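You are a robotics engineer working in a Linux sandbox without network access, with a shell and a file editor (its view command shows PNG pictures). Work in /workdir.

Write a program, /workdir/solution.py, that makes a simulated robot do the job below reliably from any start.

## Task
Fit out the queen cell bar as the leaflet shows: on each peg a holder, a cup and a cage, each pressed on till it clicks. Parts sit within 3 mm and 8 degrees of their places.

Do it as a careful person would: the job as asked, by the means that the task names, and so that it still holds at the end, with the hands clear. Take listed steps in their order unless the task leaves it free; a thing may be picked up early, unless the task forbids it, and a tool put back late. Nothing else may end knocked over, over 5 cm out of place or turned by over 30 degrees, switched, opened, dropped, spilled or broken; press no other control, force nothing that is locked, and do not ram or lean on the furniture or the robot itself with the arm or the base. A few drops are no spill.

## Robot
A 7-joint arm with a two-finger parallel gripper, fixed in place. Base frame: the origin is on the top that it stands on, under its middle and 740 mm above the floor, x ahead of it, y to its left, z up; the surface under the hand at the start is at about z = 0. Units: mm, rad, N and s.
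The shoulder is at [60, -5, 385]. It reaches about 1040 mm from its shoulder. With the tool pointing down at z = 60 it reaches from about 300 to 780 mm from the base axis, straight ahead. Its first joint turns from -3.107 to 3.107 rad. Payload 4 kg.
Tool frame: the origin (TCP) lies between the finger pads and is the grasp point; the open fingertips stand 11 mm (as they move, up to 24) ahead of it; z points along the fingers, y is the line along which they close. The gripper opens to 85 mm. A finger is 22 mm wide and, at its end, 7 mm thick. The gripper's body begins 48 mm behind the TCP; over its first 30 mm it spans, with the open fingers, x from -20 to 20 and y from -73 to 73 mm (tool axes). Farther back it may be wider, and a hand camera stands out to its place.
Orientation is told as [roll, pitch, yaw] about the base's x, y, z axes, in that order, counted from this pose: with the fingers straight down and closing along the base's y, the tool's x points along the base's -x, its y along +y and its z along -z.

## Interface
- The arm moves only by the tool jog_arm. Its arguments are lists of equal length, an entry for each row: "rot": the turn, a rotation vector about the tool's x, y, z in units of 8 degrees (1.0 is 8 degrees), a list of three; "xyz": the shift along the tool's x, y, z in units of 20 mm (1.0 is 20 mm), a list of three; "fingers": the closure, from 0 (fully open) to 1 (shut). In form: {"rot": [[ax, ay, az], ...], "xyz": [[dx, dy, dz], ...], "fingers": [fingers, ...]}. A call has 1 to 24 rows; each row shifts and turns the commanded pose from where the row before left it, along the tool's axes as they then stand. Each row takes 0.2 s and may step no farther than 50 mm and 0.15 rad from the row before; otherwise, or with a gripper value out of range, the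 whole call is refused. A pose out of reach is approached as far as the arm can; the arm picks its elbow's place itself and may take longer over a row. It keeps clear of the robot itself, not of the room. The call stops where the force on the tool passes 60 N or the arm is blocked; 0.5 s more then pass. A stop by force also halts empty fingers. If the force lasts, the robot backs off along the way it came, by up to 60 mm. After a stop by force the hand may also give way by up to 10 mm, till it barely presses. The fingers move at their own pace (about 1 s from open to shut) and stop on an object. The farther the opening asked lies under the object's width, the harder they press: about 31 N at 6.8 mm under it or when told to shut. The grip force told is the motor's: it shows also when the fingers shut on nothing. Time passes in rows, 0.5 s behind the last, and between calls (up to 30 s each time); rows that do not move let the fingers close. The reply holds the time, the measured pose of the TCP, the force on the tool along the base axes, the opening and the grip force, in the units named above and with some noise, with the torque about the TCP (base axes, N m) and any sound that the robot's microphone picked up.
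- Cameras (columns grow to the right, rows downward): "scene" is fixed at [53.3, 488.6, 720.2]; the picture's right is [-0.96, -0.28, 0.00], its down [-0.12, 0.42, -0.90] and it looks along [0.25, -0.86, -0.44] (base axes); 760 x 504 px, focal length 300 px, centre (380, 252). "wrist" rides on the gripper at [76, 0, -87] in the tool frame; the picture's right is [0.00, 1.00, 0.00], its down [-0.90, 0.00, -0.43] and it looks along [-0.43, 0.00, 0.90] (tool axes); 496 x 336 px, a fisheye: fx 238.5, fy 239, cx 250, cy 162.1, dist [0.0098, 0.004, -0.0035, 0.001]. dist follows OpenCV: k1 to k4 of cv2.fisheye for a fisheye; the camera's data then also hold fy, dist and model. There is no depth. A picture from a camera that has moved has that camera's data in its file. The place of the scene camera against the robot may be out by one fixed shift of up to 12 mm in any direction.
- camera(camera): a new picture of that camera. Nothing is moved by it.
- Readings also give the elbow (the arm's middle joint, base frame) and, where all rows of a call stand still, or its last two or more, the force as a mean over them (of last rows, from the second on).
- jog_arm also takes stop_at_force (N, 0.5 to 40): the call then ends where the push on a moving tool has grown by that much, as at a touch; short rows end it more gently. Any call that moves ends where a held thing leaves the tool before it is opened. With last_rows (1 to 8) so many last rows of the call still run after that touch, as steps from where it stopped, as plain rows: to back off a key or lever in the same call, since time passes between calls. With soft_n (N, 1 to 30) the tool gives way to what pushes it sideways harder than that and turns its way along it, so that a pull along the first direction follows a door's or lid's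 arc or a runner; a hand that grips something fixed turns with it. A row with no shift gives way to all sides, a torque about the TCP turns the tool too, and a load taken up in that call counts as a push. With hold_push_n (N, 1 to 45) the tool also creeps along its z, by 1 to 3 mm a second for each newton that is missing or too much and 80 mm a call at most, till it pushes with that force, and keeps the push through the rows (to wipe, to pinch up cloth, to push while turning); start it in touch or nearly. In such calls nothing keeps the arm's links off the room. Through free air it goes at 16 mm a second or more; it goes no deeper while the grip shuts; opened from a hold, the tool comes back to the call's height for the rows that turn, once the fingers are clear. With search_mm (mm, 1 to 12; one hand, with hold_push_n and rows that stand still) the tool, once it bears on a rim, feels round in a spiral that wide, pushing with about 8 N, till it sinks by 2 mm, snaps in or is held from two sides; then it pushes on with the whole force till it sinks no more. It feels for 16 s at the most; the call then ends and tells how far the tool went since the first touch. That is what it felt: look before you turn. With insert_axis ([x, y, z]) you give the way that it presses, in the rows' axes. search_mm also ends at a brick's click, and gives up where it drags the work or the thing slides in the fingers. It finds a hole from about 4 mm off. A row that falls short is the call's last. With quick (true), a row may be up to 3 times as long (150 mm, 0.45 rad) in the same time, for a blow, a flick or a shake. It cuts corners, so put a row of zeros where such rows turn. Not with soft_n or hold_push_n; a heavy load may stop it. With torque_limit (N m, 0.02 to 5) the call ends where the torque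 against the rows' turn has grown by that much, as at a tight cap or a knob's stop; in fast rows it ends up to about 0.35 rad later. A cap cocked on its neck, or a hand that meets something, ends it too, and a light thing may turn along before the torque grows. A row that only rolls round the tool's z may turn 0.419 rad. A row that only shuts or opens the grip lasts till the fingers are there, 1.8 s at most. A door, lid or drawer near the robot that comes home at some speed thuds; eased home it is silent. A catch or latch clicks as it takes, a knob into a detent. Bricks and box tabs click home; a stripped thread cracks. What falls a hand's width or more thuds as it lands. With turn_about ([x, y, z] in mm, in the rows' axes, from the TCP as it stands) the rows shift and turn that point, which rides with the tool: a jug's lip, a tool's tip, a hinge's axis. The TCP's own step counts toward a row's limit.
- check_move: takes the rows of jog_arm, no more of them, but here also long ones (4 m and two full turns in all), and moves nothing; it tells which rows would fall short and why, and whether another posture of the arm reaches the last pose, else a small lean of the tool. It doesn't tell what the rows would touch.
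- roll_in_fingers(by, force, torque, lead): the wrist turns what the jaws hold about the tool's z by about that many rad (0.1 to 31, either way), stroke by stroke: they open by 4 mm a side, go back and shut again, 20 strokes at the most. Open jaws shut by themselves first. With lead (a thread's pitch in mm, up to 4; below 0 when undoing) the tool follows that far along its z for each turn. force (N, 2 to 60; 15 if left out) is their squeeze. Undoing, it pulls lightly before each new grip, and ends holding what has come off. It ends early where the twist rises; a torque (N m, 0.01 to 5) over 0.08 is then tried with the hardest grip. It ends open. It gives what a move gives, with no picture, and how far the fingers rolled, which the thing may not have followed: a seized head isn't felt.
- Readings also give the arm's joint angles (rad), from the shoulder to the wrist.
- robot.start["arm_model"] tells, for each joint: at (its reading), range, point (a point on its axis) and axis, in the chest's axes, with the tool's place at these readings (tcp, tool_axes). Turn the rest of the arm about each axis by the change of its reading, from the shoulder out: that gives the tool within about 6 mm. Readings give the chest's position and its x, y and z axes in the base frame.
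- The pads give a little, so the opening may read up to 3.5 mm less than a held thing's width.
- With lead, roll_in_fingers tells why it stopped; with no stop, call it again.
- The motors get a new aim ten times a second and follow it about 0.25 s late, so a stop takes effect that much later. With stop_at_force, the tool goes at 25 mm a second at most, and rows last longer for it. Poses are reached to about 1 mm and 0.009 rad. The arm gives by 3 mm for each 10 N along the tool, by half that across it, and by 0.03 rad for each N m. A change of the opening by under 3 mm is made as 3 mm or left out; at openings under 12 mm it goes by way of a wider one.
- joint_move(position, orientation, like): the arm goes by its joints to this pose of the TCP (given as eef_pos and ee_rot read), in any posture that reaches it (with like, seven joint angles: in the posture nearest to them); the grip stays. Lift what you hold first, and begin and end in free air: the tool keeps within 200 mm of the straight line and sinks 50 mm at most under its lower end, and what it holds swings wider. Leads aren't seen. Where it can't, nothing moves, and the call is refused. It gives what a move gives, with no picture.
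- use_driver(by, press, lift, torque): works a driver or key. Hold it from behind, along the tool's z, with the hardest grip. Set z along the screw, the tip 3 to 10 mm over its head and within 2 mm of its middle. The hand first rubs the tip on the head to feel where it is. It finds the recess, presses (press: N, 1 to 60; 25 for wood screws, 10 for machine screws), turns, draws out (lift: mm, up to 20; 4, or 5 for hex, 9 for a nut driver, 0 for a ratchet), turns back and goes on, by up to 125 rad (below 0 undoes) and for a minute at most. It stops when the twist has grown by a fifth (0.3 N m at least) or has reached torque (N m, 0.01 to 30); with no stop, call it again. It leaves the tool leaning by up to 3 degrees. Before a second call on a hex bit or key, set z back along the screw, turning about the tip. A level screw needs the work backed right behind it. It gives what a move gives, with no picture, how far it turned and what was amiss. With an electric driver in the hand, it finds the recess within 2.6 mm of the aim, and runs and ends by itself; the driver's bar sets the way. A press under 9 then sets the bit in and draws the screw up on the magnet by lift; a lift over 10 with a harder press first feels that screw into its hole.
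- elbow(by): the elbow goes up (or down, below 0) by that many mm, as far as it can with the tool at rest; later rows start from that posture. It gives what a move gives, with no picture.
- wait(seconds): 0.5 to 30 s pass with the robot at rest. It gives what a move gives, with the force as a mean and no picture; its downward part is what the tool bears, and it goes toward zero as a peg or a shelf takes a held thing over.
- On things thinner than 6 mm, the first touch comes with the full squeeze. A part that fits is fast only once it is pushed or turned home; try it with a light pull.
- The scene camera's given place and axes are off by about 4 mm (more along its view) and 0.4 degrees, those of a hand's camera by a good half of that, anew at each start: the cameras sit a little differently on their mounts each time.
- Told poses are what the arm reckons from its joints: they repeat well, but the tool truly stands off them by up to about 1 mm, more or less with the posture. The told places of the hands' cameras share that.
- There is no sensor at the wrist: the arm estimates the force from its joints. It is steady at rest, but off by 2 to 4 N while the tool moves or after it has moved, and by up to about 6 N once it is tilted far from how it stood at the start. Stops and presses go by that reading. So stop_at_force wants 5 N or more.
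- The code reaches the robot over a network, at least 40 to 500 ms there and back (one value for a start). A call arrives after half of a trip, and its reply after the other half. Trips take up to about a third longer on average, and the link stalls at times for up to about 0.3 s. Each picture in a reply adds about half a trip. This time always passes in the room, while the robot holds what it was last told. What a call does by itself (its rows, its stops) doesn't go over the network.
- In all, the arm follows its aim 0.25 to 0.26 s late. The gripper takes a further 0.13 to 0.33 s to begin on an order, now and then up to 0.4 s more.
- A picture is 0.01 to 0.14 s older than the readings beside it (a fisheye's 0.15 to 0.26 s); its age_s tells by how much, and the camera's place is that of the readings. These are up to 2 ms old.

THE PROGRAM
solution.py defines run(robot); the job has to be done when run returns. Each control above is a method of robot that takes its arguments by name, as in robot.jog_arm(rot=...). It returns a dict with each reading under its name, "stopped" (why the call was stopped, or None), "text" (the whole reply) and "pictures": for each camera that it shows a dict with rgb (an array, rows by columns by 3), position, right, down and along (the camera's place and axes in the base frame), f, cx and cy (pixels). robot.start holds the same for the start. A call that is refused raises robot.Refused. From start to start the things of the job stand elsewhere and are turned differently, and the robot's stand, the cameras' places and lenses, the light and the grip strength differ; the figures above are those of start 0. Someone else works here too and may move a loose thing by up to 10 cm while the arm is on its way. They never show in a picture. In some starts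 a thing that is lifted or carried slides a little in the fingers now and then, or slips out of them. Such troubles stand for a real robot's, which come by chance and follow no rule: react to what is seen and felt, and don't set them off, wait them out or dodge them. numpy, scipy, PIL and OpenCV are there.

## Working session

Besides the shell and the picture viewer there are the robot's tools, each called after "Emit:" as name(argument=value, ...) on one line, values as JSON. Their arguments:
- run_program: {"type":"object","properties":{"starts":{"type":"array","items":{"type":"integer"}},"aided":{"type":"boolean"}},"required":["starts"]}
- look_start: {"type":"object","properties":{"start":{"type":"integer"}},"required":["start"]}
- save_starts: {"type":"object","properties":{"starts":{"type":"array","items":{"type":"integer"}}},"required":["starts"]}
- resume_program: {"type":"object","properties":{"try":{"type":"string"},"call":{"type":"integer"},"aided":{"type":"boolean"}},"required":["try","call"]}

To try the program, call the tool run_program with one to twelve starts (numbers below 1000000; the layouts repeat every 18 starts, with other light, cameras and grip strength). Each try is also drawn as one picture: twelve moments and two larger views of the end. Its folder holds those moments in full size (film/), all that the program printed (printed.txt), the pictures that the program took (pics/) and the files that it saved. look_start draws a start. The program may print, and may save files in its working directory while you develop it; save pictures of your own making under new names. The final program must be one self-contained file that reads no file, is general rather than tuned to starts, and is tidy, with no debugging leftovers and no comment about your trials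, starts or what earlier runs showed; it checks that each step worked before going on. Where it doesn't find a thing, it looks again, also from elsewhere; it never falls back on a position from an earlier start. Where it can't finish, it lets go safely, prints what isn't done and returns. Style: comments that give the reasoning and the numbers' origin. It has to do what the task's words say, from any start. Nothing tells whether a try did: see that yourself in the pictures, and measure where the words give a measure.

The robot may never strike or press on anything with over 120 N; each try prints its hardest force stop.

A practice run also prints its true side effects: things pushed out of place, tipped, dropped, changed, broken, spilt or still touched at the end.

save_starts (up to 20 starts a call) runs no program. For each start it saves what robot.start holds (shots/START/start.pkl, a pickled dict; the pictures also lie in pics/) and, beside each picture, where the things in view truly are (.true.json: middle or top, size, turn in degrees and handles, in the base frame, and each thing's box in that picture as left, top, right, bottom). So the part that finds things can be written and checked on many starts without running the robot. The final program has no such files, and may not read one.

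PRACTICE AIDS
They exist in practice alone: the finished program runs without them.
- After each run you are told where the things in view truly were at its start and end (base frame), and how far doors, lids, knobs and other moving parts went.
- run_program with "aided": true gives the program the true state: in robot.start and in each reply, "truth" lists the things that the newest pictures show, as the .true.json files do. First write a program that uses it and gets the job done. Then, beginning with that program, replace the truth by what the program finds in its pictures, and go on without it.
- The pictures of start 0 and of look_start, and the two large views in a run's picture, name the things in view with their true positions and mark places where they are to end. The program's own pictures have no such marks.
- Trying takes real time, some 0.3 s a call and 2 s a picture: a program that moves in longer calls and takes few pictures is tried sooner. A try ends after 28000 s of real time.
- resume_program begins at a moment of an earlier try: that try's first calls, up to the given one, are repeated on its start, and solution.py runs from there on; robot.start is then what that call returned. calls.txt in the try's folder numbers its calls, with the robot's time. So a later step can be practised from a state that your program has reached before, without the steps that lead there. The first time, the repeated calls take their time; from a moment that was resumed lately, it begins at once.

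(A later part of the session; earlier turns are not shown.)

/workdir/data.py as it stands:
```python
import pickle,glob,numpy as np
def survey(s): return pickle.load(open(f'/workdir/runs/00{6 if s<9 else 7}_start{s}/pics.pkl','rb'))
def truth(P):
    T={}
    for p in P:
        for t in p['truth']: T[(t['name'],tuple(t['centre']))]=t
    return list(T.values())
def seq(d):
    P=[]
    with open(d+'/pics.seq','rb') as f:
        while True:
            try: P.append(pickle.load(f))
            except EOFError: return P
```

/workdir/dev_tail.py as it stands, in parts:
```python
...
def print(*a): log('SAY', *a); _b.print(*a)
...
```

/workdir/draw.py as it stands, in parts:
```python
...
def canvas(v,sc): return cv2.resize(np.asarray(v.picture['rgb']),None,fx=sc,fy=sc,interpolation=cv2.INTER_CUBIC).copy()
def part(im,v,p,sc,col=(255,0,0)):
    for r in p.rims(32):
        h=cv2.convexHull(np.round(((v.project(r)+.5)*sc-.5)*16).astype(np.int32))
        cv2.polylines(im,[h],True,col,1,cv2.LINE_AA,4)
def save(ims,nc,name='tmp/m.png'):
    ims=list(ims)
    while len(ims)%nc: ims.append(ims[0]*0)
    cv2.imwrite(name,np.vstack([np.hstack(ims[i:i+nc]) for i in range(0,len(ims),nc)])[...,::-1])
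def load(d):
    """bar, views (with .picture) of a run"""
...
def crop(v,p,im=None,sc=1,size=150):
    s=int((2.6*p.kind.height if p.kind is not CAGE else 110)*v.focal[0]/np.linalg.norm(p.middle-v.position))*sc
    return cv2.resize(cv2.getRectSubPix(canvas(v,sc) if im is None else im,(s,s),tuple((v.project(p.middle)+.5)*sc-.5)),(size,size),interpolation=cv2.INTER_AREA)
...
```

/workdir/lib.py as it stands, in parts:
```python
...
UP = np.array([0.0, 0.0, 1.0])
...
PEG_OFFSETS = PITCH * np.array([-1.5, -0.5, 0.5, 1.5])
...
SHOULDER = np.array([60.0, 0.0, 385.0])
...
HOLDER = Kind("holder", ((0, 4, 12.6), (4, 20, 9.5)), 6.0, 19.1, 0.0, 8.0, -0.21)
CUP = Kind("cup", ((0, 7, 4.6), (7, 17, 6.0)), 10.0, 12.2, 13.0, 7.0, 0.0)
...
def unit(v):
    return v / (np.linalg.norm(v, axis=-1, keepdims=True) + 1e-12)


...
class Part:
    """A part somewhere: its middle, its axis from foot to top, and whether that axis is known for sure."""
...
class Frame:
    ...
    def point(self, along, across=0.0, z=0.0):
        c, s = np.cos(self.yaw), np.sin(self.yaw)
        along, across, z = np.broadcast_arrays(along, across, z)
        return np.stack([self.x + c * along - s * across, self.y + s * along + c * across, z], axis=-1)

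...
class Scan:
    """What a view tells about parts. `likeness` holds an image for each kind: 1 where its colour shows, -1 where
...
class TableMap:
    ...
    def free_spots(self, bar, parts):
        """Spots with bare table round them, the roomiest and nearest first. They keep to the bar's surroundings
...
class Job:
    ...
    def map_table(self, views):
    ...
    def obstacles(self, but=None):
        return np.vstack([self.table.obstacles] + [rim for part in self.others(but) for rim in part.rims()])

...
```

Emit:
run_program(starts=[2,5,7,11,13,17], aided=true)

```text
start 2: the program ran to its end; ended at 1002 s after 481 calls; force stops 0; side effects: none; picture: runs/028_start2/film.png
truly, at the start (base frame, mm): cup holder middle [473.0, 85.0, 10.0], turned -118.0 degrees; cell cup middle [396.0, 25.0, 9.0], turned -126.0 degrees; roller cage middle [372.0, -162.0, 36.0], turned -167.0 degrees; cup holder middle [487.0, -172.0, 10.0], turned -55.0 degrees; cell cup middle [766.0, -54.0, 9.0], turned 133.0 degrees; roller cage middle [249.0, -59.0, 36.0], turned 129.0 degrees; cup holder middle [666.0, -174.0, 10.0], turned 152.0 degrees; cell cup middle [490.0, 19.0, 9.0], turned -16.0 degrees; roller cage middle [563.0, -83.0, 36.0], turned -171.0 degrees; cup holder middle [655.0, -12.0, 10.0], turned 113.0 degrees; cell cup middle [540.0, 82.0, 9.0], turned 45.0 degrees; roller cage middle [164.0, -41.0, 36.0], turned 114.0 degrees; cell bar leaflet middle [508.0, -352.0, 133.0], turned -179.0 degrees; grafting tool middle [49.0, -310.0, 4.0], turned -156.0 degrees
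truly, at the end (base frame, mm): roller cage middle [423.0, -35.0, 76.0], turned -140.0 degrees; roller cage middle [477.0, -35.0, 76.0], turned 148.0 degrees; roller cage middle [369.0, -35.0, 76.0], turned -159.0 degrees; roller cage middle [531.0, -35.0, 76.0], turned 160.0 degrees; cell bar leaflet middle [508.0, -352.0, 133.0], turned -179.0 degrees
a part has slipped from the fingers; looking again
a part has slipped from the fingers; looking again
a part has slipped from the fingers; looking again
4 of 4 holders are on
4 of 4 cups are on
4 of 4 cages are on

start 5: the program ran to its end; ended at 945 s after 479 calls; force stops 0; side effects: none; picture: runs/028_start5/film.png
truly, at the start (base frame, mm): cup holder middle [616.0, -51.0, 10.0], turned 169.0 degrees; cell cup middle [684.0, 35.0, 9.0], turned -125.0 degrees; roller cage middle [461.0, 214.0, 36.0], turned 135.0 degrees; cup holder middle [809.0, 124.0, 10.0], turned 2.0 degrees; cell cup middle [514.0, 235.0, 9.0], turned 135.0 degrees; roller cage middle [193.0, 221.0, 36.0], turned -94.0 degrees; cup holder middle [737.0, 181.0, 10.0], turned -45.0 degrees; cell cup middle [446.0, -75.0, 9.0], turned -143.0 degrees; roller cage middle [293.0, 159.0, 36.0], turned 145.0 degrees; cup holder middle [696.0, -66.0, 10.0], turned -90.0 degrees; cell cup middle [431.0, 343.0, 9.0], turned 18.0 degrees; roller cage middle [490.0, 291.0, 36.0], turned -73.0 degrees; cell bar leaflet middle [447.0, -221.0, 133.0], turned -179.0 degrees
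truly, at the end (base frame, mm): roller cage middle [419.0, 115.0, 76.0], turned 108.0 degrees; roller cage middle [527.0, 115.0, 76.0], turned -144.0 degrees; roller cage middle [581.0, 115.0, 76.0], turned -93.0 degrees; roller cage middle [473.0, 115.0, 76.0], turned -108.0 degrees; cell bar leaflet middle [447.0, -221.0, 133.0], turned -179.0 degrees
a part has slipped from the fingers; looking again
a part has slipped from the fingers; looking again
a part has slipped from the fingers; looking again
4 of 4 holders are on
4 of 4 cups are on
4 of 4 cages are on

start 7: the program ran to its end; ended at 946 s after 500 calls; force stops 0; side effects: none; picture: runs/028_start7/film.png
truly, at the start (base frame, mm): cup holder middle [495.0, -163.0, 10.0], turned -73.0 degrees; cell cup middle [627.0, 73.0, 9.0], turned 139.0 degrees; roller cage middle [199.0, 22.0, 36.0], turned 9.0 degrees; cup holder middle [484.0, 106.0, 10.0], turned -165.0 degrees; cell cup middle [788.0, -6.0, 9.0], turned 162.0 degrees; roller cage middle [345.0, 207.0, 36.0], turned 48.0 degrees; cup holder middle [636.0, -94.0, 10.0], turned -133.0 degrees; cell cup middle [450.0, -130.0, 9.0], turned -43.0 degrees; roller cage middle [415.0, 149.0, 36.0], turned 161.0 degrees; cup holder middle [773.0, 106.0, 10.0], turned 95.0 degrees; cell cup middle [541.0, -132.0, 9.0], turned -176.0 degrees; roller cage middle [262.0, 13.0, 36.0], turned -105.0 degrees; cell bar leaflet middle [562.0, -317.0, 133.0], turned 176.0 degrees
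truly, at the end (base frame, mm): roller cage middle [581.0, 15.0, 76.0], turned 12.0 degrees; roller cage middle [473.0, 15.0, 76.0], turned 13.0 degrees; roller cage middle [419.0, 15.0, 76.0], turned 138.0 degrees; roller cage middle [527.0, 15.0, 76.0], turned -129.0 degrees; cell bar leaflet middle [562.0, -317.0, 133.0], turned 176.0 degrees
a part has slipped from the fingers; looking again
a part has slipped from the fingers; looking again
a part has slipped from the fingers; looking again
4 of 4 holders are on
4 of 4 cups are on
4 of 4 cages are on

start 11: the program ran to its end; ended at 945 s after 422 calls; force stops 0; side effects: none; picture: runs/028_start11/film.png
truly, at the start (base frame, mm): cup holder middle [584.0, -38.0, 10.0], turned 100.0 degrees; cell cup middle [571.0, -96.0, 9.0], turned -145.0 degrees; roller cage middle [410.0, -44.0, 36.0], turned -92.0 degrees; cup holder middle [516.0, -121.0, 10.0], turned 103.0 degrees; cell cup middle [334.0, 75.0, 9.0], turned 157.0 degrees; roller cage middle [503.0, 88.0, 36.0], turned 50.0 degrees; cup holder middle [452.0, -125.0, 10.0], turned 160.0 degrees; cell cup middle [268.0, -2.0, 9.0], turned -145.0 degrees; roller cage middle [377.0, 79.0, 36.0], turned -4.0 degrees; cup holder middle [444.0, 107.0, 10.0], turned -91.0 degrees; cell cup middle [665.0, -101.0, 9.0], turned -9.0 degrees; roller cage middle [358.0, -39.0, 36.0], turned -34.0 degrees; cell bar leaflet middle [423.0, -272.0, 133.0], turned -180.0 degrees; grafting tool middle [49.0, -260.0, 4.0], turned -156.0 degrees
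truly, at the end (base frame, mm): cup holder middle [477.0, 15.0, 46.0], turned -178.0 degrees; cell cup middle [571.0, -96.0, 9.0], turned -145.0 degrees; roller cage middle [454.0, 189.0, 36.0], turned -59.0 degrees; cup holder middle [423.0, 15.0, 46.0], turned 117.0 degrees; cell cup middle [334.0, 75.0, 9.0], turned 157.0 degrees; roller cage middle [503.0, 88.0, 36.0], turned 50.0 degrees; cup holder middle [500.0, -88.0, 11.0], turned -50.0 degrees; cell cup middle [268.0, -2.0, 9.0], turned -145.0 degrees; roller cage middle [377.0, 79.0, 36.0], turned -4.0 degrees; cup holder middle [369.0, 15.0, 46.0], turned -107.0 degrees; cell cup middle [665.0, -101.0, 9.0], turned -9.0 degrees; roller cage middle [358.0, -39.0, 36.0], turned -34.0 degrees; cell bar leaflet middle [423.0, -272.0, 133.0], turned -180.0 degrees
a part has slipped from the fingers; looking again
Not done: no holder would go on
3 of 4 holders are on
0 of 4 cups are on
0 of 4 cages are on

start 13: the program ran to its end; ended at 1264 s after 536 calls; force stops 0; side effects: none; picture: runs/028_start13/film.png
truly, at the start (base frame, mm): cup holder middle [510.0, 2.0, 10.0], turned -173.0 degrees; cell cup middle [640.0, 163.0, 9.0], turned -8.0 degrees; roller cage middle [175.0, -38.0, 36.0], turned 0.0 degrees; cup holder middle [555.0, 227.0, 10.0], turned -89.0 degrees; cell cup middle [506.0, 175.0, 9.0], turned -22.0 degrees; roller cage middle [462.0, 16.0, 36.0], turned -94.0 degrees; cup holder middle [566.0, -4.0, 10.0], turned 80.0 degrees; cell cup middle [214.0, 252.0, 9.0], turned 136.0 degrees; roller cage middle [524.0, 56.0, 36.0], turned 123.0 degrees; cup holder middle [716.0, 52.0, 10.0], turned -3.0 degrees; cell cup middle [215.0, 104.0, 9.0],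 turned -128.0 degrees; roller cage middle [224.0, 49.0, 36.0], turned -32.0 degrees; cell bar leaflet middle [450.0, -196.0, 133.0], turned -174.0 degrees; bee candy tin middle [870.0, -200.0, 30.0], turned 168.0 degrees
truly, at the end (base frame, mm): roller cage middle [477.0, 115.0, 76.0], turned 19.0 degrees; roller cage middle [531.0, 115.0, 76.0], turned 57.0 degrees; roller cage middle [369.0, 115.0, 76.0], turned 88.0 degrees; roller cage middle [423.0, 115.0, 76.0], turned -28.0 degrees; cell bar leaflet middle [450.0, -196.0, 133.0], turned -174.0 degrees
a part has slipped from the fingers; looking again
a part has slipped from the fingers; looking again
a part has slipped from the fingers; looking again
4 of 4 holders are on
4 of 4 cups are on
4 of 4 cages are on

start 17: the program ran to its end; ended at 840 s after 356 calls; force stops 0; side effects: none; picture: runs/028_start17/film.png
truly, at the start (base frame, mm): cup holder middle [543.0, 271.0, 10.0], turned -170.0 degrees; cell cup middle [433.0, 175.0, 9.0], turned 137.0 degrees; roller cage middle [523.0, 193.0, 36.0], turned 114.0 degrees; cup holder middle [606.0, -25.0, 10.0], turned 28.0 degrees; cell cup middle [268.0, 92.0, 9.0], turned -40.0 degrees; roller cage middle [339.0, 202.0, 36.0], turned -28.0 degrees; cup holder middle [678.0, 31.0, 10.0], turned -80.0 degrees; cell cup middle [389.0, -56.0, 9.0], turned 8.0 degrees; roller cage middle [387.0, 187.0, 36.0], turned -97.0 degrees; cup holder middle [690.0, 93.0, 10.0], turned -64.0 degrees; cell cup middle [460.0, 235.0, 9.0], turned -2.0 degrees; roller cage middle [375.0, 60.0, 36.0], turned 120.0 degrees; cell bar leaflet middle [535.0, -213.0, 133.0], turned -174.0 degrees
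truly, at the end (base frame, mm): cup holder middle [527.0, 115.0, 46.0], turned 161.0 degrees; cell cup middle [527.0, 115.0, 58.0], turned 140.0 degrees; roller cage middle [523.0, 193.0, 36.0], turned 114.0 degrees; cup holder middle [581.0, 115.0, 46.0], turned -38.0 degrees; cell cup middle [473.0, 115.0, 58.0], turned -53.0 degrees; roller cage middle [339.0, 202.0, 36.0], turned -28.0 degrees; cup holder middle [419.0, 115.0, 46.0], turned -83.0 degrees; cell cup middle [419.0, 115.0, 58.0], turned 18.0 degrees; roller cage middle [387.0, 187.0, 36.0], turned -97.0 degrees; cup holder middle [473.0, 115.0, 46.0], turned -63.0 degrees; cell cup middle [467.0, 143.0, 18.0], turned 10.0 degrees; roller cage middle [375.0, 60.0, 36.0], turned 120.0 degrees; cell bar leaflet middle [535.0, -213.0, 133.0], turned -174.0 degrees
the holder is not between the fingers; looking again
a part has slipped from the fingers; looking again
a part has slipped from the fingers; looking again
no cup is in sight and within reach; looking again
no cup is in sight and within reach; looking again
no cup is in sight and within reach; looking again
no cup is in sight and within reach; looking again
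no cup is in sight and within reach; looking again
no cup is in sight and within reach; looking again
Not done: no cup is in sight and within reach
4 of 4 holders are on
3 of 4 cups are on
0 of 4 cages are on
```

```bash
cd /workdir; grep -E "DROP|TAKE|EXAMINED|PUT|SAY|HELD" runs/028_start11/log.txt | cut -c1-200 | tail -62
```

```text
PUT holder[501.8 -98.2  11.3][ 9.7  1.6 -2.1]S
TAKE G(holder[501.8 -98.2  11.3][ 9.7  1.6 -2.1]S [  9.2 -30.   90. ] 0.0 )
HELD holder[500.8 -97.5  11.3][ 9.7  1.6 -2.1]S holder[-6.4  0.  21.9][ 9.5 -0.  -3.1]
PUT holder[500.8 -97.5  11.3][ 9.7  1.6 -2.1]S
TAKE G(holder[500.8 -97.5  11.3][ 9.7  1.6 -2.1]S [  9.2 -30.   90. ] 0.0 )
HELD holder[501.8 -97.5  11.3][ 9.7  1.6 -2.1]S holder[-6.9  0.  22.9][ 9.5 -0.  -3.1]
PUT holder[501.8 -97.5  11.3][ 9.7  1.6 -2.1]S
TAKE G(holder[501.8 -97.5  11.3][ 9.7  1.6 -2.1]S [  9.2 -30.   90. ] 0.0 )
HELD holder[500.8 -97.5  11.3][ 9.7  1.6 -2.1]S holder[-6.2  0.  21.7][ 9.5  0.  -3.1]
PUT holder[500.8 -97.5  11.3][ 9.7  1.6 -2.1]S
TAKE G(holder[500.8 -97.5  11.3][ 9.7  1.6 -2.1]S [  9.2 -30.   90. ] 0.0 )
HELD holder[502.2 -97.   11.3][ 9.7  1.6 -2.1]S holder[-6.8  0.  22.3][ 9.5 -0.  -3.1]
PUT holder[502.2 -97.   11.3][ 9.7  1.6 -2.1]S
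TAKE G(holder[502.2 -97.   11.3][ 9.7  1.6 -2.1]S [  9.2 -30.   90. ] 0.0 )
HELD holder[502.  -96.2  11.3][ 9.7  1.6 -2.1]S holder[-6.4 -0.  21.6][ 9.5  0.  -3.1]
PUT holder[502.  -96.2  11.3][ 9.7  1.6 -2.1]S
TAKE G(holder[502.  -96.2  11.3][ 9.7  1.6 -2.1]S [  9.2 -30.   90. ] 0.0 )
HELD holder[502.  -95.5  11.3][ 9.7  1.6 -2.1]S holder[-6.5  0.  22.8][ 9.5  0.1 -3.1]
PUT holder[502.  -95.5  11.3][ 9.7  1.6 -2.1]S
TAKE G(holder[502.  -95.5  11.3][ 9.7  1.6 -2.1]S [  9.2 -30.   90. ] 0.0 )
HELD holder[501.  -94.8  11.3][ 9.7  1.6 -2.1]S holder[-6.6  0.  21.9][ 9.5  0.  -3.1]
PUT holder[501.  -94.8  11.3][ 9.7  1.6 -2.1]S
TAKE G(holder[501.  -94.8  11.3][ 9.7  1.6 -2.1]S [  9.2 -30.   90. ] 0.0 )
HELD holder[501.  -93.8  11.3][ 9.7  1.6 -2.1]S holder[-6.5 -0.  23.3][ 9.5 -0.  -3.1]
PUT holder[501.  -93.8  11.3][ 9.7  1.6 -2.1]S
TAKE G(holder[501.  -93.8  11.3][ 9.7  1.6 -2.1]S [  9.2 -30.   90. ] 0.0 )
HELD holder[500.  -93.2  11.3][ 9.7  1.6 -2.1]S holder[-6.2  0.  22.3][ 9.5 -0.  -3.1]
PUT holder[500.  -93.2  11.3][ 9.7  1.6 -2.1]S
TAKE G(holder[500.  -93.2  11.3][ 9.7  1.6 -2.1]S [  9.2 -30.   90. ] 0.0 )
HELD holder[499.  -92.   11.3][ 9.7  1.6 -2.1]S holder[-6.5 -0.  22. ][ 9.5 -0.  -3.1]
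PUT holder[499.  -92.   11.3][ 9.7  1.6 -2.1]S
TAKE G(holder[499.  -92.   11.3][ 9.7  1.6 -2.1]S [  9.2 -30.   90. ] 0.0 )
HELD holder[499.2 -91.5  11.3][ 9.7  1.6 -2.1]S holder[-6.6  0.  22.4][ 9.5  0.  -3.1]
PUT holder[499.2 -91.5  11.3][ 9.7  1.6 -2.1]S
TAKE G(holder[499.2 -91.5  11.3][ 9.7  1.6 -2.1]S [  9.2 -30.   90. ] 0.0 )
HELD holder[499.2 -91.   11.3][ 9.7  1.6 -2.1]S holder[-6.   0.  22.3][ 9.5 -0.  -3.1]
PUT holder[499.2 -91.   11.3][ 9.7  1.6 -2.1]S
TAKE G(holder[499.2 -91.   11.3][ 9.7  1.6 -2.1]S [  9.2 -30.   90. ] 0.0 )
HELD holder[499.2 -90.5  11.3][ 9.7  1.6 -2.1]S holder[-6.2 -0.  21.9][ 9.5 -0.  -3.1]
PUT holder[499.2 -90.5  11.3][ 9.7  1.6 -2.1]S
TAKE G(holder[499.2 -90.5  11.3][ 9.7  1.6 -2.1]S [  9.2 -30.   90. ] 0.0 )
HELD holder[500.2 -90.   11.3][ 9.7  1.6 -2.1]S holder[-7.  -0.  21.9][ 9.5 -0.  -3.1]
PUT holder[500.2 -90.   11.3][ 9.7  1.6 -2.1]S
TAKE G(holder[500.2 -90.   11.3][ 9.7  1.6 -2.1]S [  9.2 -30.   90. ] 0.0 )
HELD holder[501.2 -89.5  11.3][ 9.7  1.6 -2.1]S holder[-7.1 -0.  22.6][ 9.5 -0.  -3.1]
PUT holder[501.2 -89.5  11.3][ 9.7  1.6 -2.1]S
TAKE G(holder[501.2 -89.5  11.3][ 9.7  1.6 -2.1]S [  9.2 -30.   90. ] 0.0 )
HELD holder[500.5 -89.   11.3][ 9.7  1.6 -2.1]S holder[-6.7 -0.  22.2][ 9.5  0.1 -3.1]
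PUT holder[500.5 -89.   11.3][ 9.7  1.6 -2.1]S
TAKE G(holder[500.5 -89.   11.3][ 9.7  1.6 -2.1]S [  9.2 -30.   90. ] 0.0 )
HELD holder[501.5 -88.8  11.3][ 9.7  1.6 -2.1]S holder[-7.5 -0.  22.1][ 9.5  0.  -3.1]
PUT holder[501.5 -88.8  11.3][ 9.7  1.6 -2.1]S
TAKE G(holder[501.5 -88.8  11.3][ 9.7  1.6 -2.1]S [  9.2 -30.   90. ] 0.0 )
HELD holder[501.5 -88.   11.3][ 9.7  1.6 -2.1]S holder[-7.  -0.  22.9][ 9.5 -0.  -3.1]
PUT holder[501.5 -88.   11.3][ 9.7  1.6 -2.1]S
TAKE G(holder[501.5 -88.   11.3][ 9.7  1.6 -2.1]S [  9.2 -30.   90. ] 0.0 )
HELD holder[500.8 -87.5  11.3][ 9.7  1.6 -2.1]S holder[-6.4  0.  22.1][ 9.5 -0.  -3.2]
PUT holder[500.8 -87.5  11.3][ 9.7  1.6 -2.1]S
SAY Not done: no holder would go on
SAY 3 of 4 holders are on
SAY 0 of 4 cups are on
SAY 0 of 4 cages are on
```

```bash
cd /workdir && grep -E "DROP|TAKE|EXAMINE|PUT|SAY|MAP|THUMB" runs/028_start17/log.txt | cut -c1-420 | tail -24
```

```text
SAY a part has slipped from the fingers; looking again
MAP Frame(x=np.float64(521.6513233263646), y=np.float64(-120.48862552163693), yaw=np.float64(0.10471975511965978)) [cup[434.1 175.2   8.5][ 0.  0. 10.]S, cage[375.3  60.4  36. ][ 0.  0. 10.]S, cage[389.  186.9  36. ][ 0.  0. 10.]S, cage[524.4 192.5  36. ][ 0.  0. 10.]S, cage[342.5 202.6  36. ][ 0.  0. 10.]S, cup[268.5  92.8   8.5][ 0.  0. 10.]S, cup[470.2 142.5  16. ][-9.9 -1.5  0. ]]
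EXAMINE cup[470.2 142.5  16. ][-9.9 -1.5  0. ]
EXAMINED cup[468.7 141.5  16. ][-7.1  7.   0.7]S
TAKE G(cup[268.5  92.8   8.5][ 0.  0. 10.]S [ 14. -10.   0.] 0.0 )
PUT cup[500.   -4.    8.5][ 0.  0. 10.]S
TAKE G(cup[500.   -4.    8.5][ 0.  0. 10.]S [-0.5  0.   0. ] 0.0 )
TAKE G(cup[434.1 175.2   8.5][ 0.  0. 10.]S [-4.9  0.   0. ] 0.0 )
SAY no cup is in sight and within reach; looking again
MAP Frame(x=np.float64(525.6294109078377), y=np.float64(-120.07051166856633), yaw=np.float64(0.10471975511965978)) [cage[375.3  60.4  36. ][ 0.  0. 10.]S, cage[389.  186.9  36. ][ 0.  0. 10.]S, cage[524.4 192.5  36. ][ 0.  0. 10.]S, cage[342.5 202.6  36. ][ 0.  0. 10.]S, cup[468.7 141.5  16. ][-7.1  7.   0.7]S]
SAY no cup is in sight and within reach; looking again
MAP Frame(x=np.float64(525.6294109078377), y=np.float64(-120.07051166856633), yaw=np.float64(0.10471975511965978)) [cage[375.3  60.4  36. ][ 0.  0. 10.]S, cage[389.  186.9  36. ][ 0.  0. 10.]S, cage[524.4 192.5  36. ][ 0.  0. 10.]S, cage[342.5 202.6  36. ][ 0.  0. 10.]S, cup[468.7 141.5  16. ][-7.1  7.   0.7]S]
SAY no cup is in sight and within reach; looking again
MAP Frame(x=np.float64(525.6294109078377), y=np.float64(-120.07051166856633), yaw=np.float64(0.10471975511965978)) [cage[375.3  60.4  36. ][ 0.  0. 10.]S, cage[389.  186.9  36. ][ 0.  0. 10.]S, cage[524.4 192.5  36. ][ 0.  0. 10.]S, cage[342.5 202.6  36. ][ 0.  0. 10.]S, cup[468.7 141.5  16. ][-7.1  7.   0.7]S]
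SAY no cup is in sight and within reach; looking again
MAP Frame(x=np.float64(525.6294109078377), y=np.float64(-120.07051166856633), yaw=np.float64(0.10471975511965978)) [cage[375.3  60.4  36. ][ 0.  0. 10.]S, cage[389.  186.9  36. ][ 0.  0. 10.]S, cage[524.4 192.5  36. ][ 0.  0. 10.]S, cage[342.5 202.6  36. ][ 0.  0. 10.]S, cup[468.7 141.5  16. ][-7.1  7.   0.7]S]
SAY no cup is in sight and within reach; looking again
MAP Frame(x=np.float64(521.6513233263646), y=np.float64(-120.48862552163693), yaw=np.float64(0.10471975511965978)) [cage[375.3  60.4  36. ][ 0.  0. 10.]S, cage[389.  186.9  36. ][ 0.  0. 10.]S, cage[524.4 192.5  36. ][ 0.  0. 10.]S, cage[342.5 202.6  36. ][ 0.  0. 10.]S, cup[468.7 141.5  16. ][-7.1  7.   0.7]S]
SAY no cup is in sight and within reach; looking again
MAP Frame(x=np.float64(525.6294109078377), y=np.float64(-120.07051166856633), yaw=np.float64(0.10471975511965978)) [cage[375.3  60.4  36. ][ 0.  0. 10.]S, cage[389.  186.9  36. ][ 0.  0. 10.]S, cage[524.4 192.5  36. ][ 0.  0. 10.]S, cage[342.5 202.6  36. ][ 0.  0. 10.]S, cup[468.7 141.5  16. ][-7.1  7.   0.7]S]
SAY Not done: no cup is in sight and within reach
SAY 4 of 4 holders are on
SAY 3 of 4 cups are on
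SAY 0 of 4 cages are on
```

```bash
cd /workdir && cat draw.py && cat mp.py && grep -n -E "examine.*PIC" runs/028_start17/log.txt | cut -c1-200 | tail -4; grep -n "DROP" runs/028_start17/log.txt runs/028_start11/log.txt; grep MAP runs/028_start11/log.txt | tail -1
```

```text
import numpy as np, cv2, pickle
from lib import *
from data import seq
np.set_printoptions(precision=2,suppress=True,linewidth=200)
K={'cup holder':HOLDER,'cell cup':CUP,'roller cage':CAGE}
def canvas(v,sc): return cv2.resize(np.asarray(v.picture['rgb']),None,fx=sc,fy=sc,interpolation=cv2.INTER_CUBIC).copy()
def part(im,v,p,sc,col=(255,0,0)):
    for r in p.rims(32):
        h=cv2.convexHull(np.round(((v.project(r)+.5)*sc-.5)*16).astype(np.int32))
        cv2.polylines(im,[h],True,col,1,cv2.LINE_AA,4)
def save(ims,nc,name='tmp/m.png'):
    ims=list(ims)
    while len(ims)%nc: ims.append(ims[0]*0)
    cv2.imwrite(name,np.vstack([np.hstack(ims[i:i+nc]) for i in range(0,len(ims),nc)])[...,::-1])
def load(d):
    """bar, views (with .picture) of a run"""
    if not d.startswith('runs'): d='runs/'+d
    W=[p for p in seq(d) if p.get('model')=='fisheye']
    CAL=pickle.load(open('cal2.pkl','rb'))
    if d in CAL: bar,m,tool=CAL[d]
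    else: bar,m,tool=pickle.load(open(d+'/cal.pkl','rb'))
    V=[]
    for p in W:
        v=HandView(p,m,tool,p['opening']); v.picture=p; v.who=p['who']; v.truth=p['truth'] or []; v.call=p['call']; V.append(v)
    return Frame(*bar),V
def crop(v,p,im=None,sc=1,size=150):
    s=int((2.6*p.kind.height if p.kind is not CAGE else 110)*v.focal[0]/np.linalg.norm(p.middle-v.position))*sc
    return cv2.resize(cv2.getRectSubPix(canvas(v,sc) if im is None else im,(s,s),tuple((v.project(p.middle)+.5)*sc-.5)),(size,size),interpolation=cv2.INTER_AREA)
def load_plain(d):
    """unaided run: bar, views by call number (opening taken as 85)"""
    import glob,json
    d='runs/'+d; C=[int(l.split()[0]) for l in open(d+'/calls.txt') if 'camera' in l][1:]; F=sorted(glob.glob(d+'/pics/*wrist.png'),key=lambda f:int(f.split('/')[-1].split('_')[0]))[1:]
    def pic(f): return dict(json.load(open(f[:-3]+'json')),rgb=cv2.imread(f)[...,::-1].copy())
    s=pickle.load(open('shots/%s/start.pkl'%d.split('start')[1],'rb')); cam=View(s['pictures']['wrist'])
    ax=Rotation.from_euler('xyz',s['ee_rot']).as_matrix()@np.diag([-1.,1,-1]); tool=((s['eef_pos']-cam.position)@cam.axes,cam.axes.T@ax)
    V=[]
    for c,f in zip(C,F):
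        p=pic(f); v=HandView(p,np.zeros(6),tool,85); v.picture=p; v.call=c; V.append(v)
    bar=find_bar(View(pic(d+'/pics/002_scene.png')),Frame(450,130,0),450,np.radians(np.arange(-90,90,4)),3.)
    bar=find_bar(V[0],bar,50,np.radians(np.arange(-8,8.1,1)),1.)
    bar,m=calibrate([v for v in V[:11] if v.position[2]<250],bar)
    for v in V: v.set_mount(m)
    return bar,V
import sys,cv2,numpy as np,glob
d=sys.argv[1]; ims=[]
C=[l.split()[0] for l in open(f'runs/{d}/calls.txt') if 'camera' in l][1:]; F=sorted(glob.glob(f'runs/{d}/pics/*wrist.png'))[1:]; print(len(C),len(F))
for n in sys.argv[2:]:
    im=cv2.imread(F[C.index(n)]); cv2.putText(im,n,(5,20),0,.7,(0,255,255),2); ims.append(im)
while len(ims)%3: ims.append(ims[0]*0)
cv2.imwrite('tmp/m.png',np.vstack([np.hstack(ims[i:i+3]) for i in range(0,len(ims),3)]))
120:104 examine>look_from>look PIC 40 []
253:214 examine>look_from>look PIC 67 [('cup holder', [473.0, 115.0, 46.0], 0, [36.0, 56.0])]
255:216 examine>look_from>look PIC 68 []
257:218 examine>look_from>look PIC 69 [('cell cup', [433.0, 175.0, 9.0], 0, [0.0, 17.0])]
runs/028_start17/log.txt:96:DROP holder [490.1, 97.1, 115.5]
runs/028_start17/log.txt:233:DROP cup [473.4, 114.9, 119.3]
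runs/028_start11/log.txt:90:DROP holder [476.1, 15.6, 113.9]
MAP Frame(x=np.float64(421.5781691625723), y=np.float64(-176.71056750943586), yaw=np.float64(0.0)) [cage[376.8  79.   36. ][ 0.  0. 10.]S, holder[584.1 -36.2  10. ][ 0.  0. 10.]S, cage[503.3  88.6  36. ][ 0.  0. 10.]S, cage[410.7 -43.   36. ][ 0.  0. 10.]S, cup[266.8  -2.1   8.5][ 0.  0. 10.]S, cage[357.8 -37.5  36. ][ 0.  0. 10.]S, cup[570.4 -95.6   8.5][ 0.  0. 10.]S, cup[333.1  75.6   8.5][ 0.  0. 10.]S, holder[458.8 -38.   11.1][ 8.2 -5.3 -2.1], cup[ 665.3 -100.6    8.5][ 0.  0. 10.]S]
```

```bash
cd /workdir && cat > t_17.py <<'E'
from draw import *
bar,V=load('028_start17')
ims=[]
for v in V:
    if v.call in (214,216,218):
        t=[t for t in v.truth if t['name']=='cell cup' and abs(t['centre'][0]-467)<4]
        print(t)
        p=Part(CUP,np.array([468.7,141.5,16]),unit(np.array([-7.1,7,.7])))
        ims.append(crop(v,p,size=300)); im=canvas(v,6); part(im,v,p,6); ims.append(crop(v,p,im,6,300))
        fitted=[Part(HOLDER,bar.point(s,0,46),UP) for s in PEG_OFFSETS]+[Part(CUP,bar.point(PEG_OFFSETS[0],0,57.5),UP)]
        L=Scan(v,bar,fitted).likeness[CUP]; ims.append(crop(v,p,np.dstack([np.uint8(127+L.clip(-1,1)*127)]*3),1,300))
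save(ims,3)
E
python t_17.py
```

```text
[{'name': 'cell cup', 'centre': [467.0, 143.0, 18.0], 'size': [12.0, 12.0, 17.0], 'yaw': 10.0, 'tilt': 180, 'foot_top_z': [9.0, 26.0]}]
[{'name': 'cell cup', 'centre': [467.0, 143.0, 18.0], 'size': [12.0, 12.0, 17.0], 'yaw': 10.0, 'tilt': 180, 'foot_top_z': [9.0, 26.0]}]
[{'name': 'cell cup', 'centre': [467.0, 143.0, 18.0], 'size': [12.0, 12.0, 17.0], 'yaw': 10.0, 'tilt': 180, 'foot_top_z': [9.0, 26.0]}]
```

View /workdir/tmp/m.png

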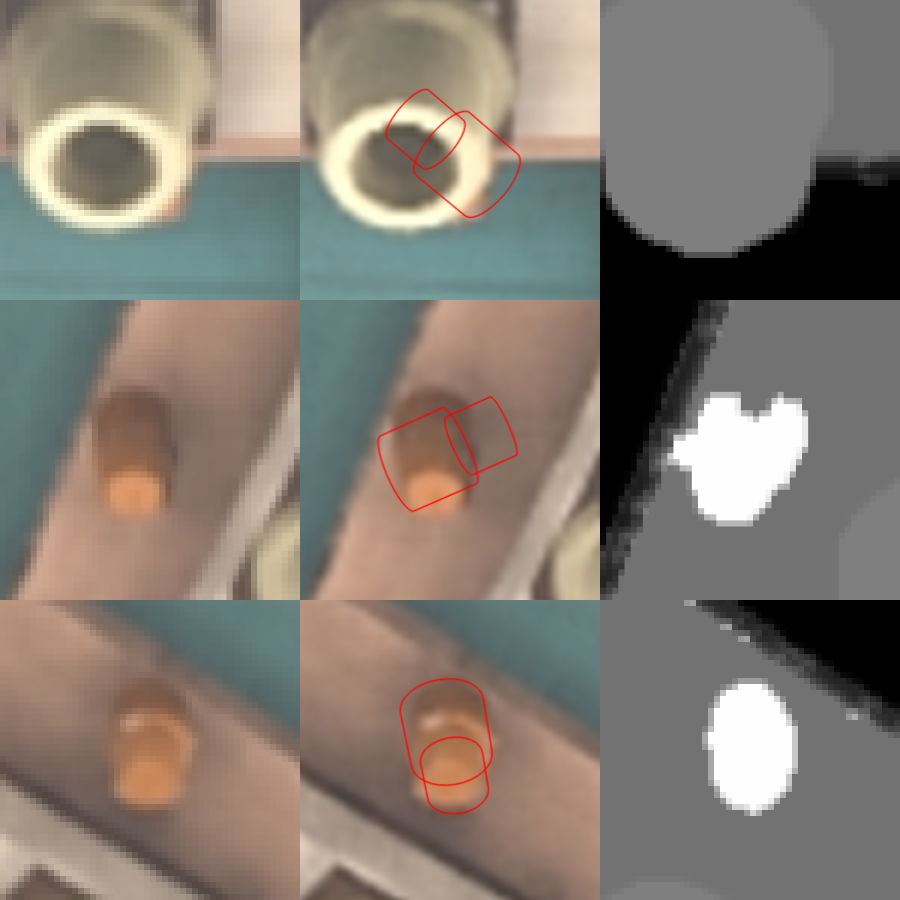

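```bash
cd /workdir && cat > t_11.py <<'E'
from draw import *
bar,V=load('028_start11')
print([(v.call,v.who) for v in V][11:34])
W=[v for v in V if v.who.startswith('look_from')][:6]
fitted=[Part(HOLDER,bar.point(s,0,46),UP) for s in PEG_OFFSETS[:2]]
j=Job.__new__(Job); j.bar,j.table,j.loose,j.fitted,j.failed=bar,1,[],fitted,[]
j.map_table(W); print([(p.kind.name,p.middle) for p in j.loose])
pickle.dump((j.bar,j.loose,j.table),open('tmp/j11.pkl','wb'))
im=np.dstack([np.uint8(j.table.bare*120)]*3); im=cv2.resize(im,None,fx=3,fy=3,interpolation=0)
px=lambda p:tuple(np.round((p[:2]-j.table.corner)/4*3).astype(int))
for o in j.obstacles(): cv2.circle(im,px(o),1,(255,0,0))
for s in j.table.free_spots(bar,j.loose): cv2.circle(im,px(s),3,(0,255,0) if np.linalg.norm((s-SHOULDER)[:2])>560 else (0,0,255),-1)
save([im],1)
E
python t_11.py; grep -E "DROP|TAKE|EXAMINED|PUT|SAY|HELD|MAP" runs/028_start11/log.txt | cut -c1-160 | head -20
```

```text
[(28, 'take>look'), (32, 'take>look'), (34, 'take>look'), (37, 'press_on>look'), (48, 'take>look'), (51, 'take>look'), (53, 'take>look'), (57, 'press_on>look'), (69, 'take>look'), (74, 'take>look'), (76, 'take>look'), (80, 'look_from>look'), (82, 'look_from>look'), (84, 'look_from>look'), (86, 'look_from>look'), (88, 'look_from>look'), (90, 'look_from>look'), (92, 'look_from>look'), (95, 'examine>look_from>look'), (97, 'examine>look_from>look'), (99, 'examine>look_from>look'), (102, 'take>look'), (105, 'take>look')]
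[('cage', array([376.4,  79.1,  36. ])), ('holder', array([584.05, -36.28,  10.  ])), ('cage', array([502.56,  88.77,  36.  ])), ('cage', array([410.44, -42.78,  36.  ])), ('cup', array([267.52,  -1.39,   8.5 ])), ('cup', array([570.08, -95.5 ,   8.5 ])), ('cage', array([357.82, -37.76,  36.  ])), ('cup', array([333.38,  75.88,   8.5 ])), ('cup', array([ 664.99, -101.  ,    8.5 ])), ('holder', array([458.81, -38.  ,  11.12]))]
MAP Frame(x=np.float64(421.5781691625723), y=np.float64(-176.71056750943586), yaw=np.float64(0.0)) [cage[376.8  79.   36. ][ 0.  0. 10.]S, holder[443.5 107.4  1
TAKE G(holder[443.5 107.4  10. ][ 0.  0. 10.]S [15.6  0.   0. ] 0.0 )
HELD holder[443.8 107.4  10. ][ 0.  0. 10.]S holder[-0.5 -0.  20.3][  0.  -0. -10.]S
TAKE G(holder[ 516.6 -120.3   10. ][ 0.  0. 10.]S [-14.8   0.    0. ] 0.0 )
HELD holder[ 516.1 -120.6   10. ][ 0.  0. 10.]S holder[-0.1  0.  21.2][  0.   0. -10.]S
TAKE G(holder[ 452.  -123.9   10. ][ 0.  0. 10.]S [-17.5   0.    0. ] 0.0 )
HELD holder[ 452.  -124.7   10. ][ 0.  0. 10.]S holder[ 0.  -0.  20.2][  0.1  -0.  -10. ]S
DROP holder [476.1, 15.6, 113.9]
SAY a part has slipped from the fingers; looking again
MAP Frame(x=np.float64(421.5781691625723), y=np.float64(-176.71056750943586), yaw=np.float64(0.0)) [cage[376.8  79.   36. ][ 0.  0. 10.]S, holder[584.1 -36.2  1
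EXAMINED holder[458.3 -38.   11.1][ 8.4 -5.  -2.1]S
TAKE G(holder[584.1 -36.2  10. ][ 0.  0. 10.]S [-84.   0.   0.] 4.0 )
HELD holder[584.1 -37.2  10. ][ 0.  0. 10.]S holder[-4.5  0.  19.7][  0.   0. -10.]S
TAKE G(cage[410.7 -43.   36. ][ 0.  0. 10.]S [-7.  0.  0.] 0.0 )
HELD cage[409.7 -43.   36. ][ 0.  0. 10.]S cage[-0.5  0.  33.2][  0.  -0. -10.]S
PUT cage[452. 188.  36.][ 0.  0. 10.]S
TAKE G(holder[458.3 -38.   11.1][ 8.4 -5.  -2.1]S [59.2  0.   0. ] -8.0 E)
HELD holder[458.8 -37.7  11.1][ 8.4 -5.  -2.1]S holder[ 7.6 -0.  18.9][0.  9.8 2. ]
PUT holder[ 500.  -100.    11.3][ 9.7  1.3 -2. ]
EXAMINED holder[501.5 -98.5  11.3][ 9.7  1.6 -2.1]S
```

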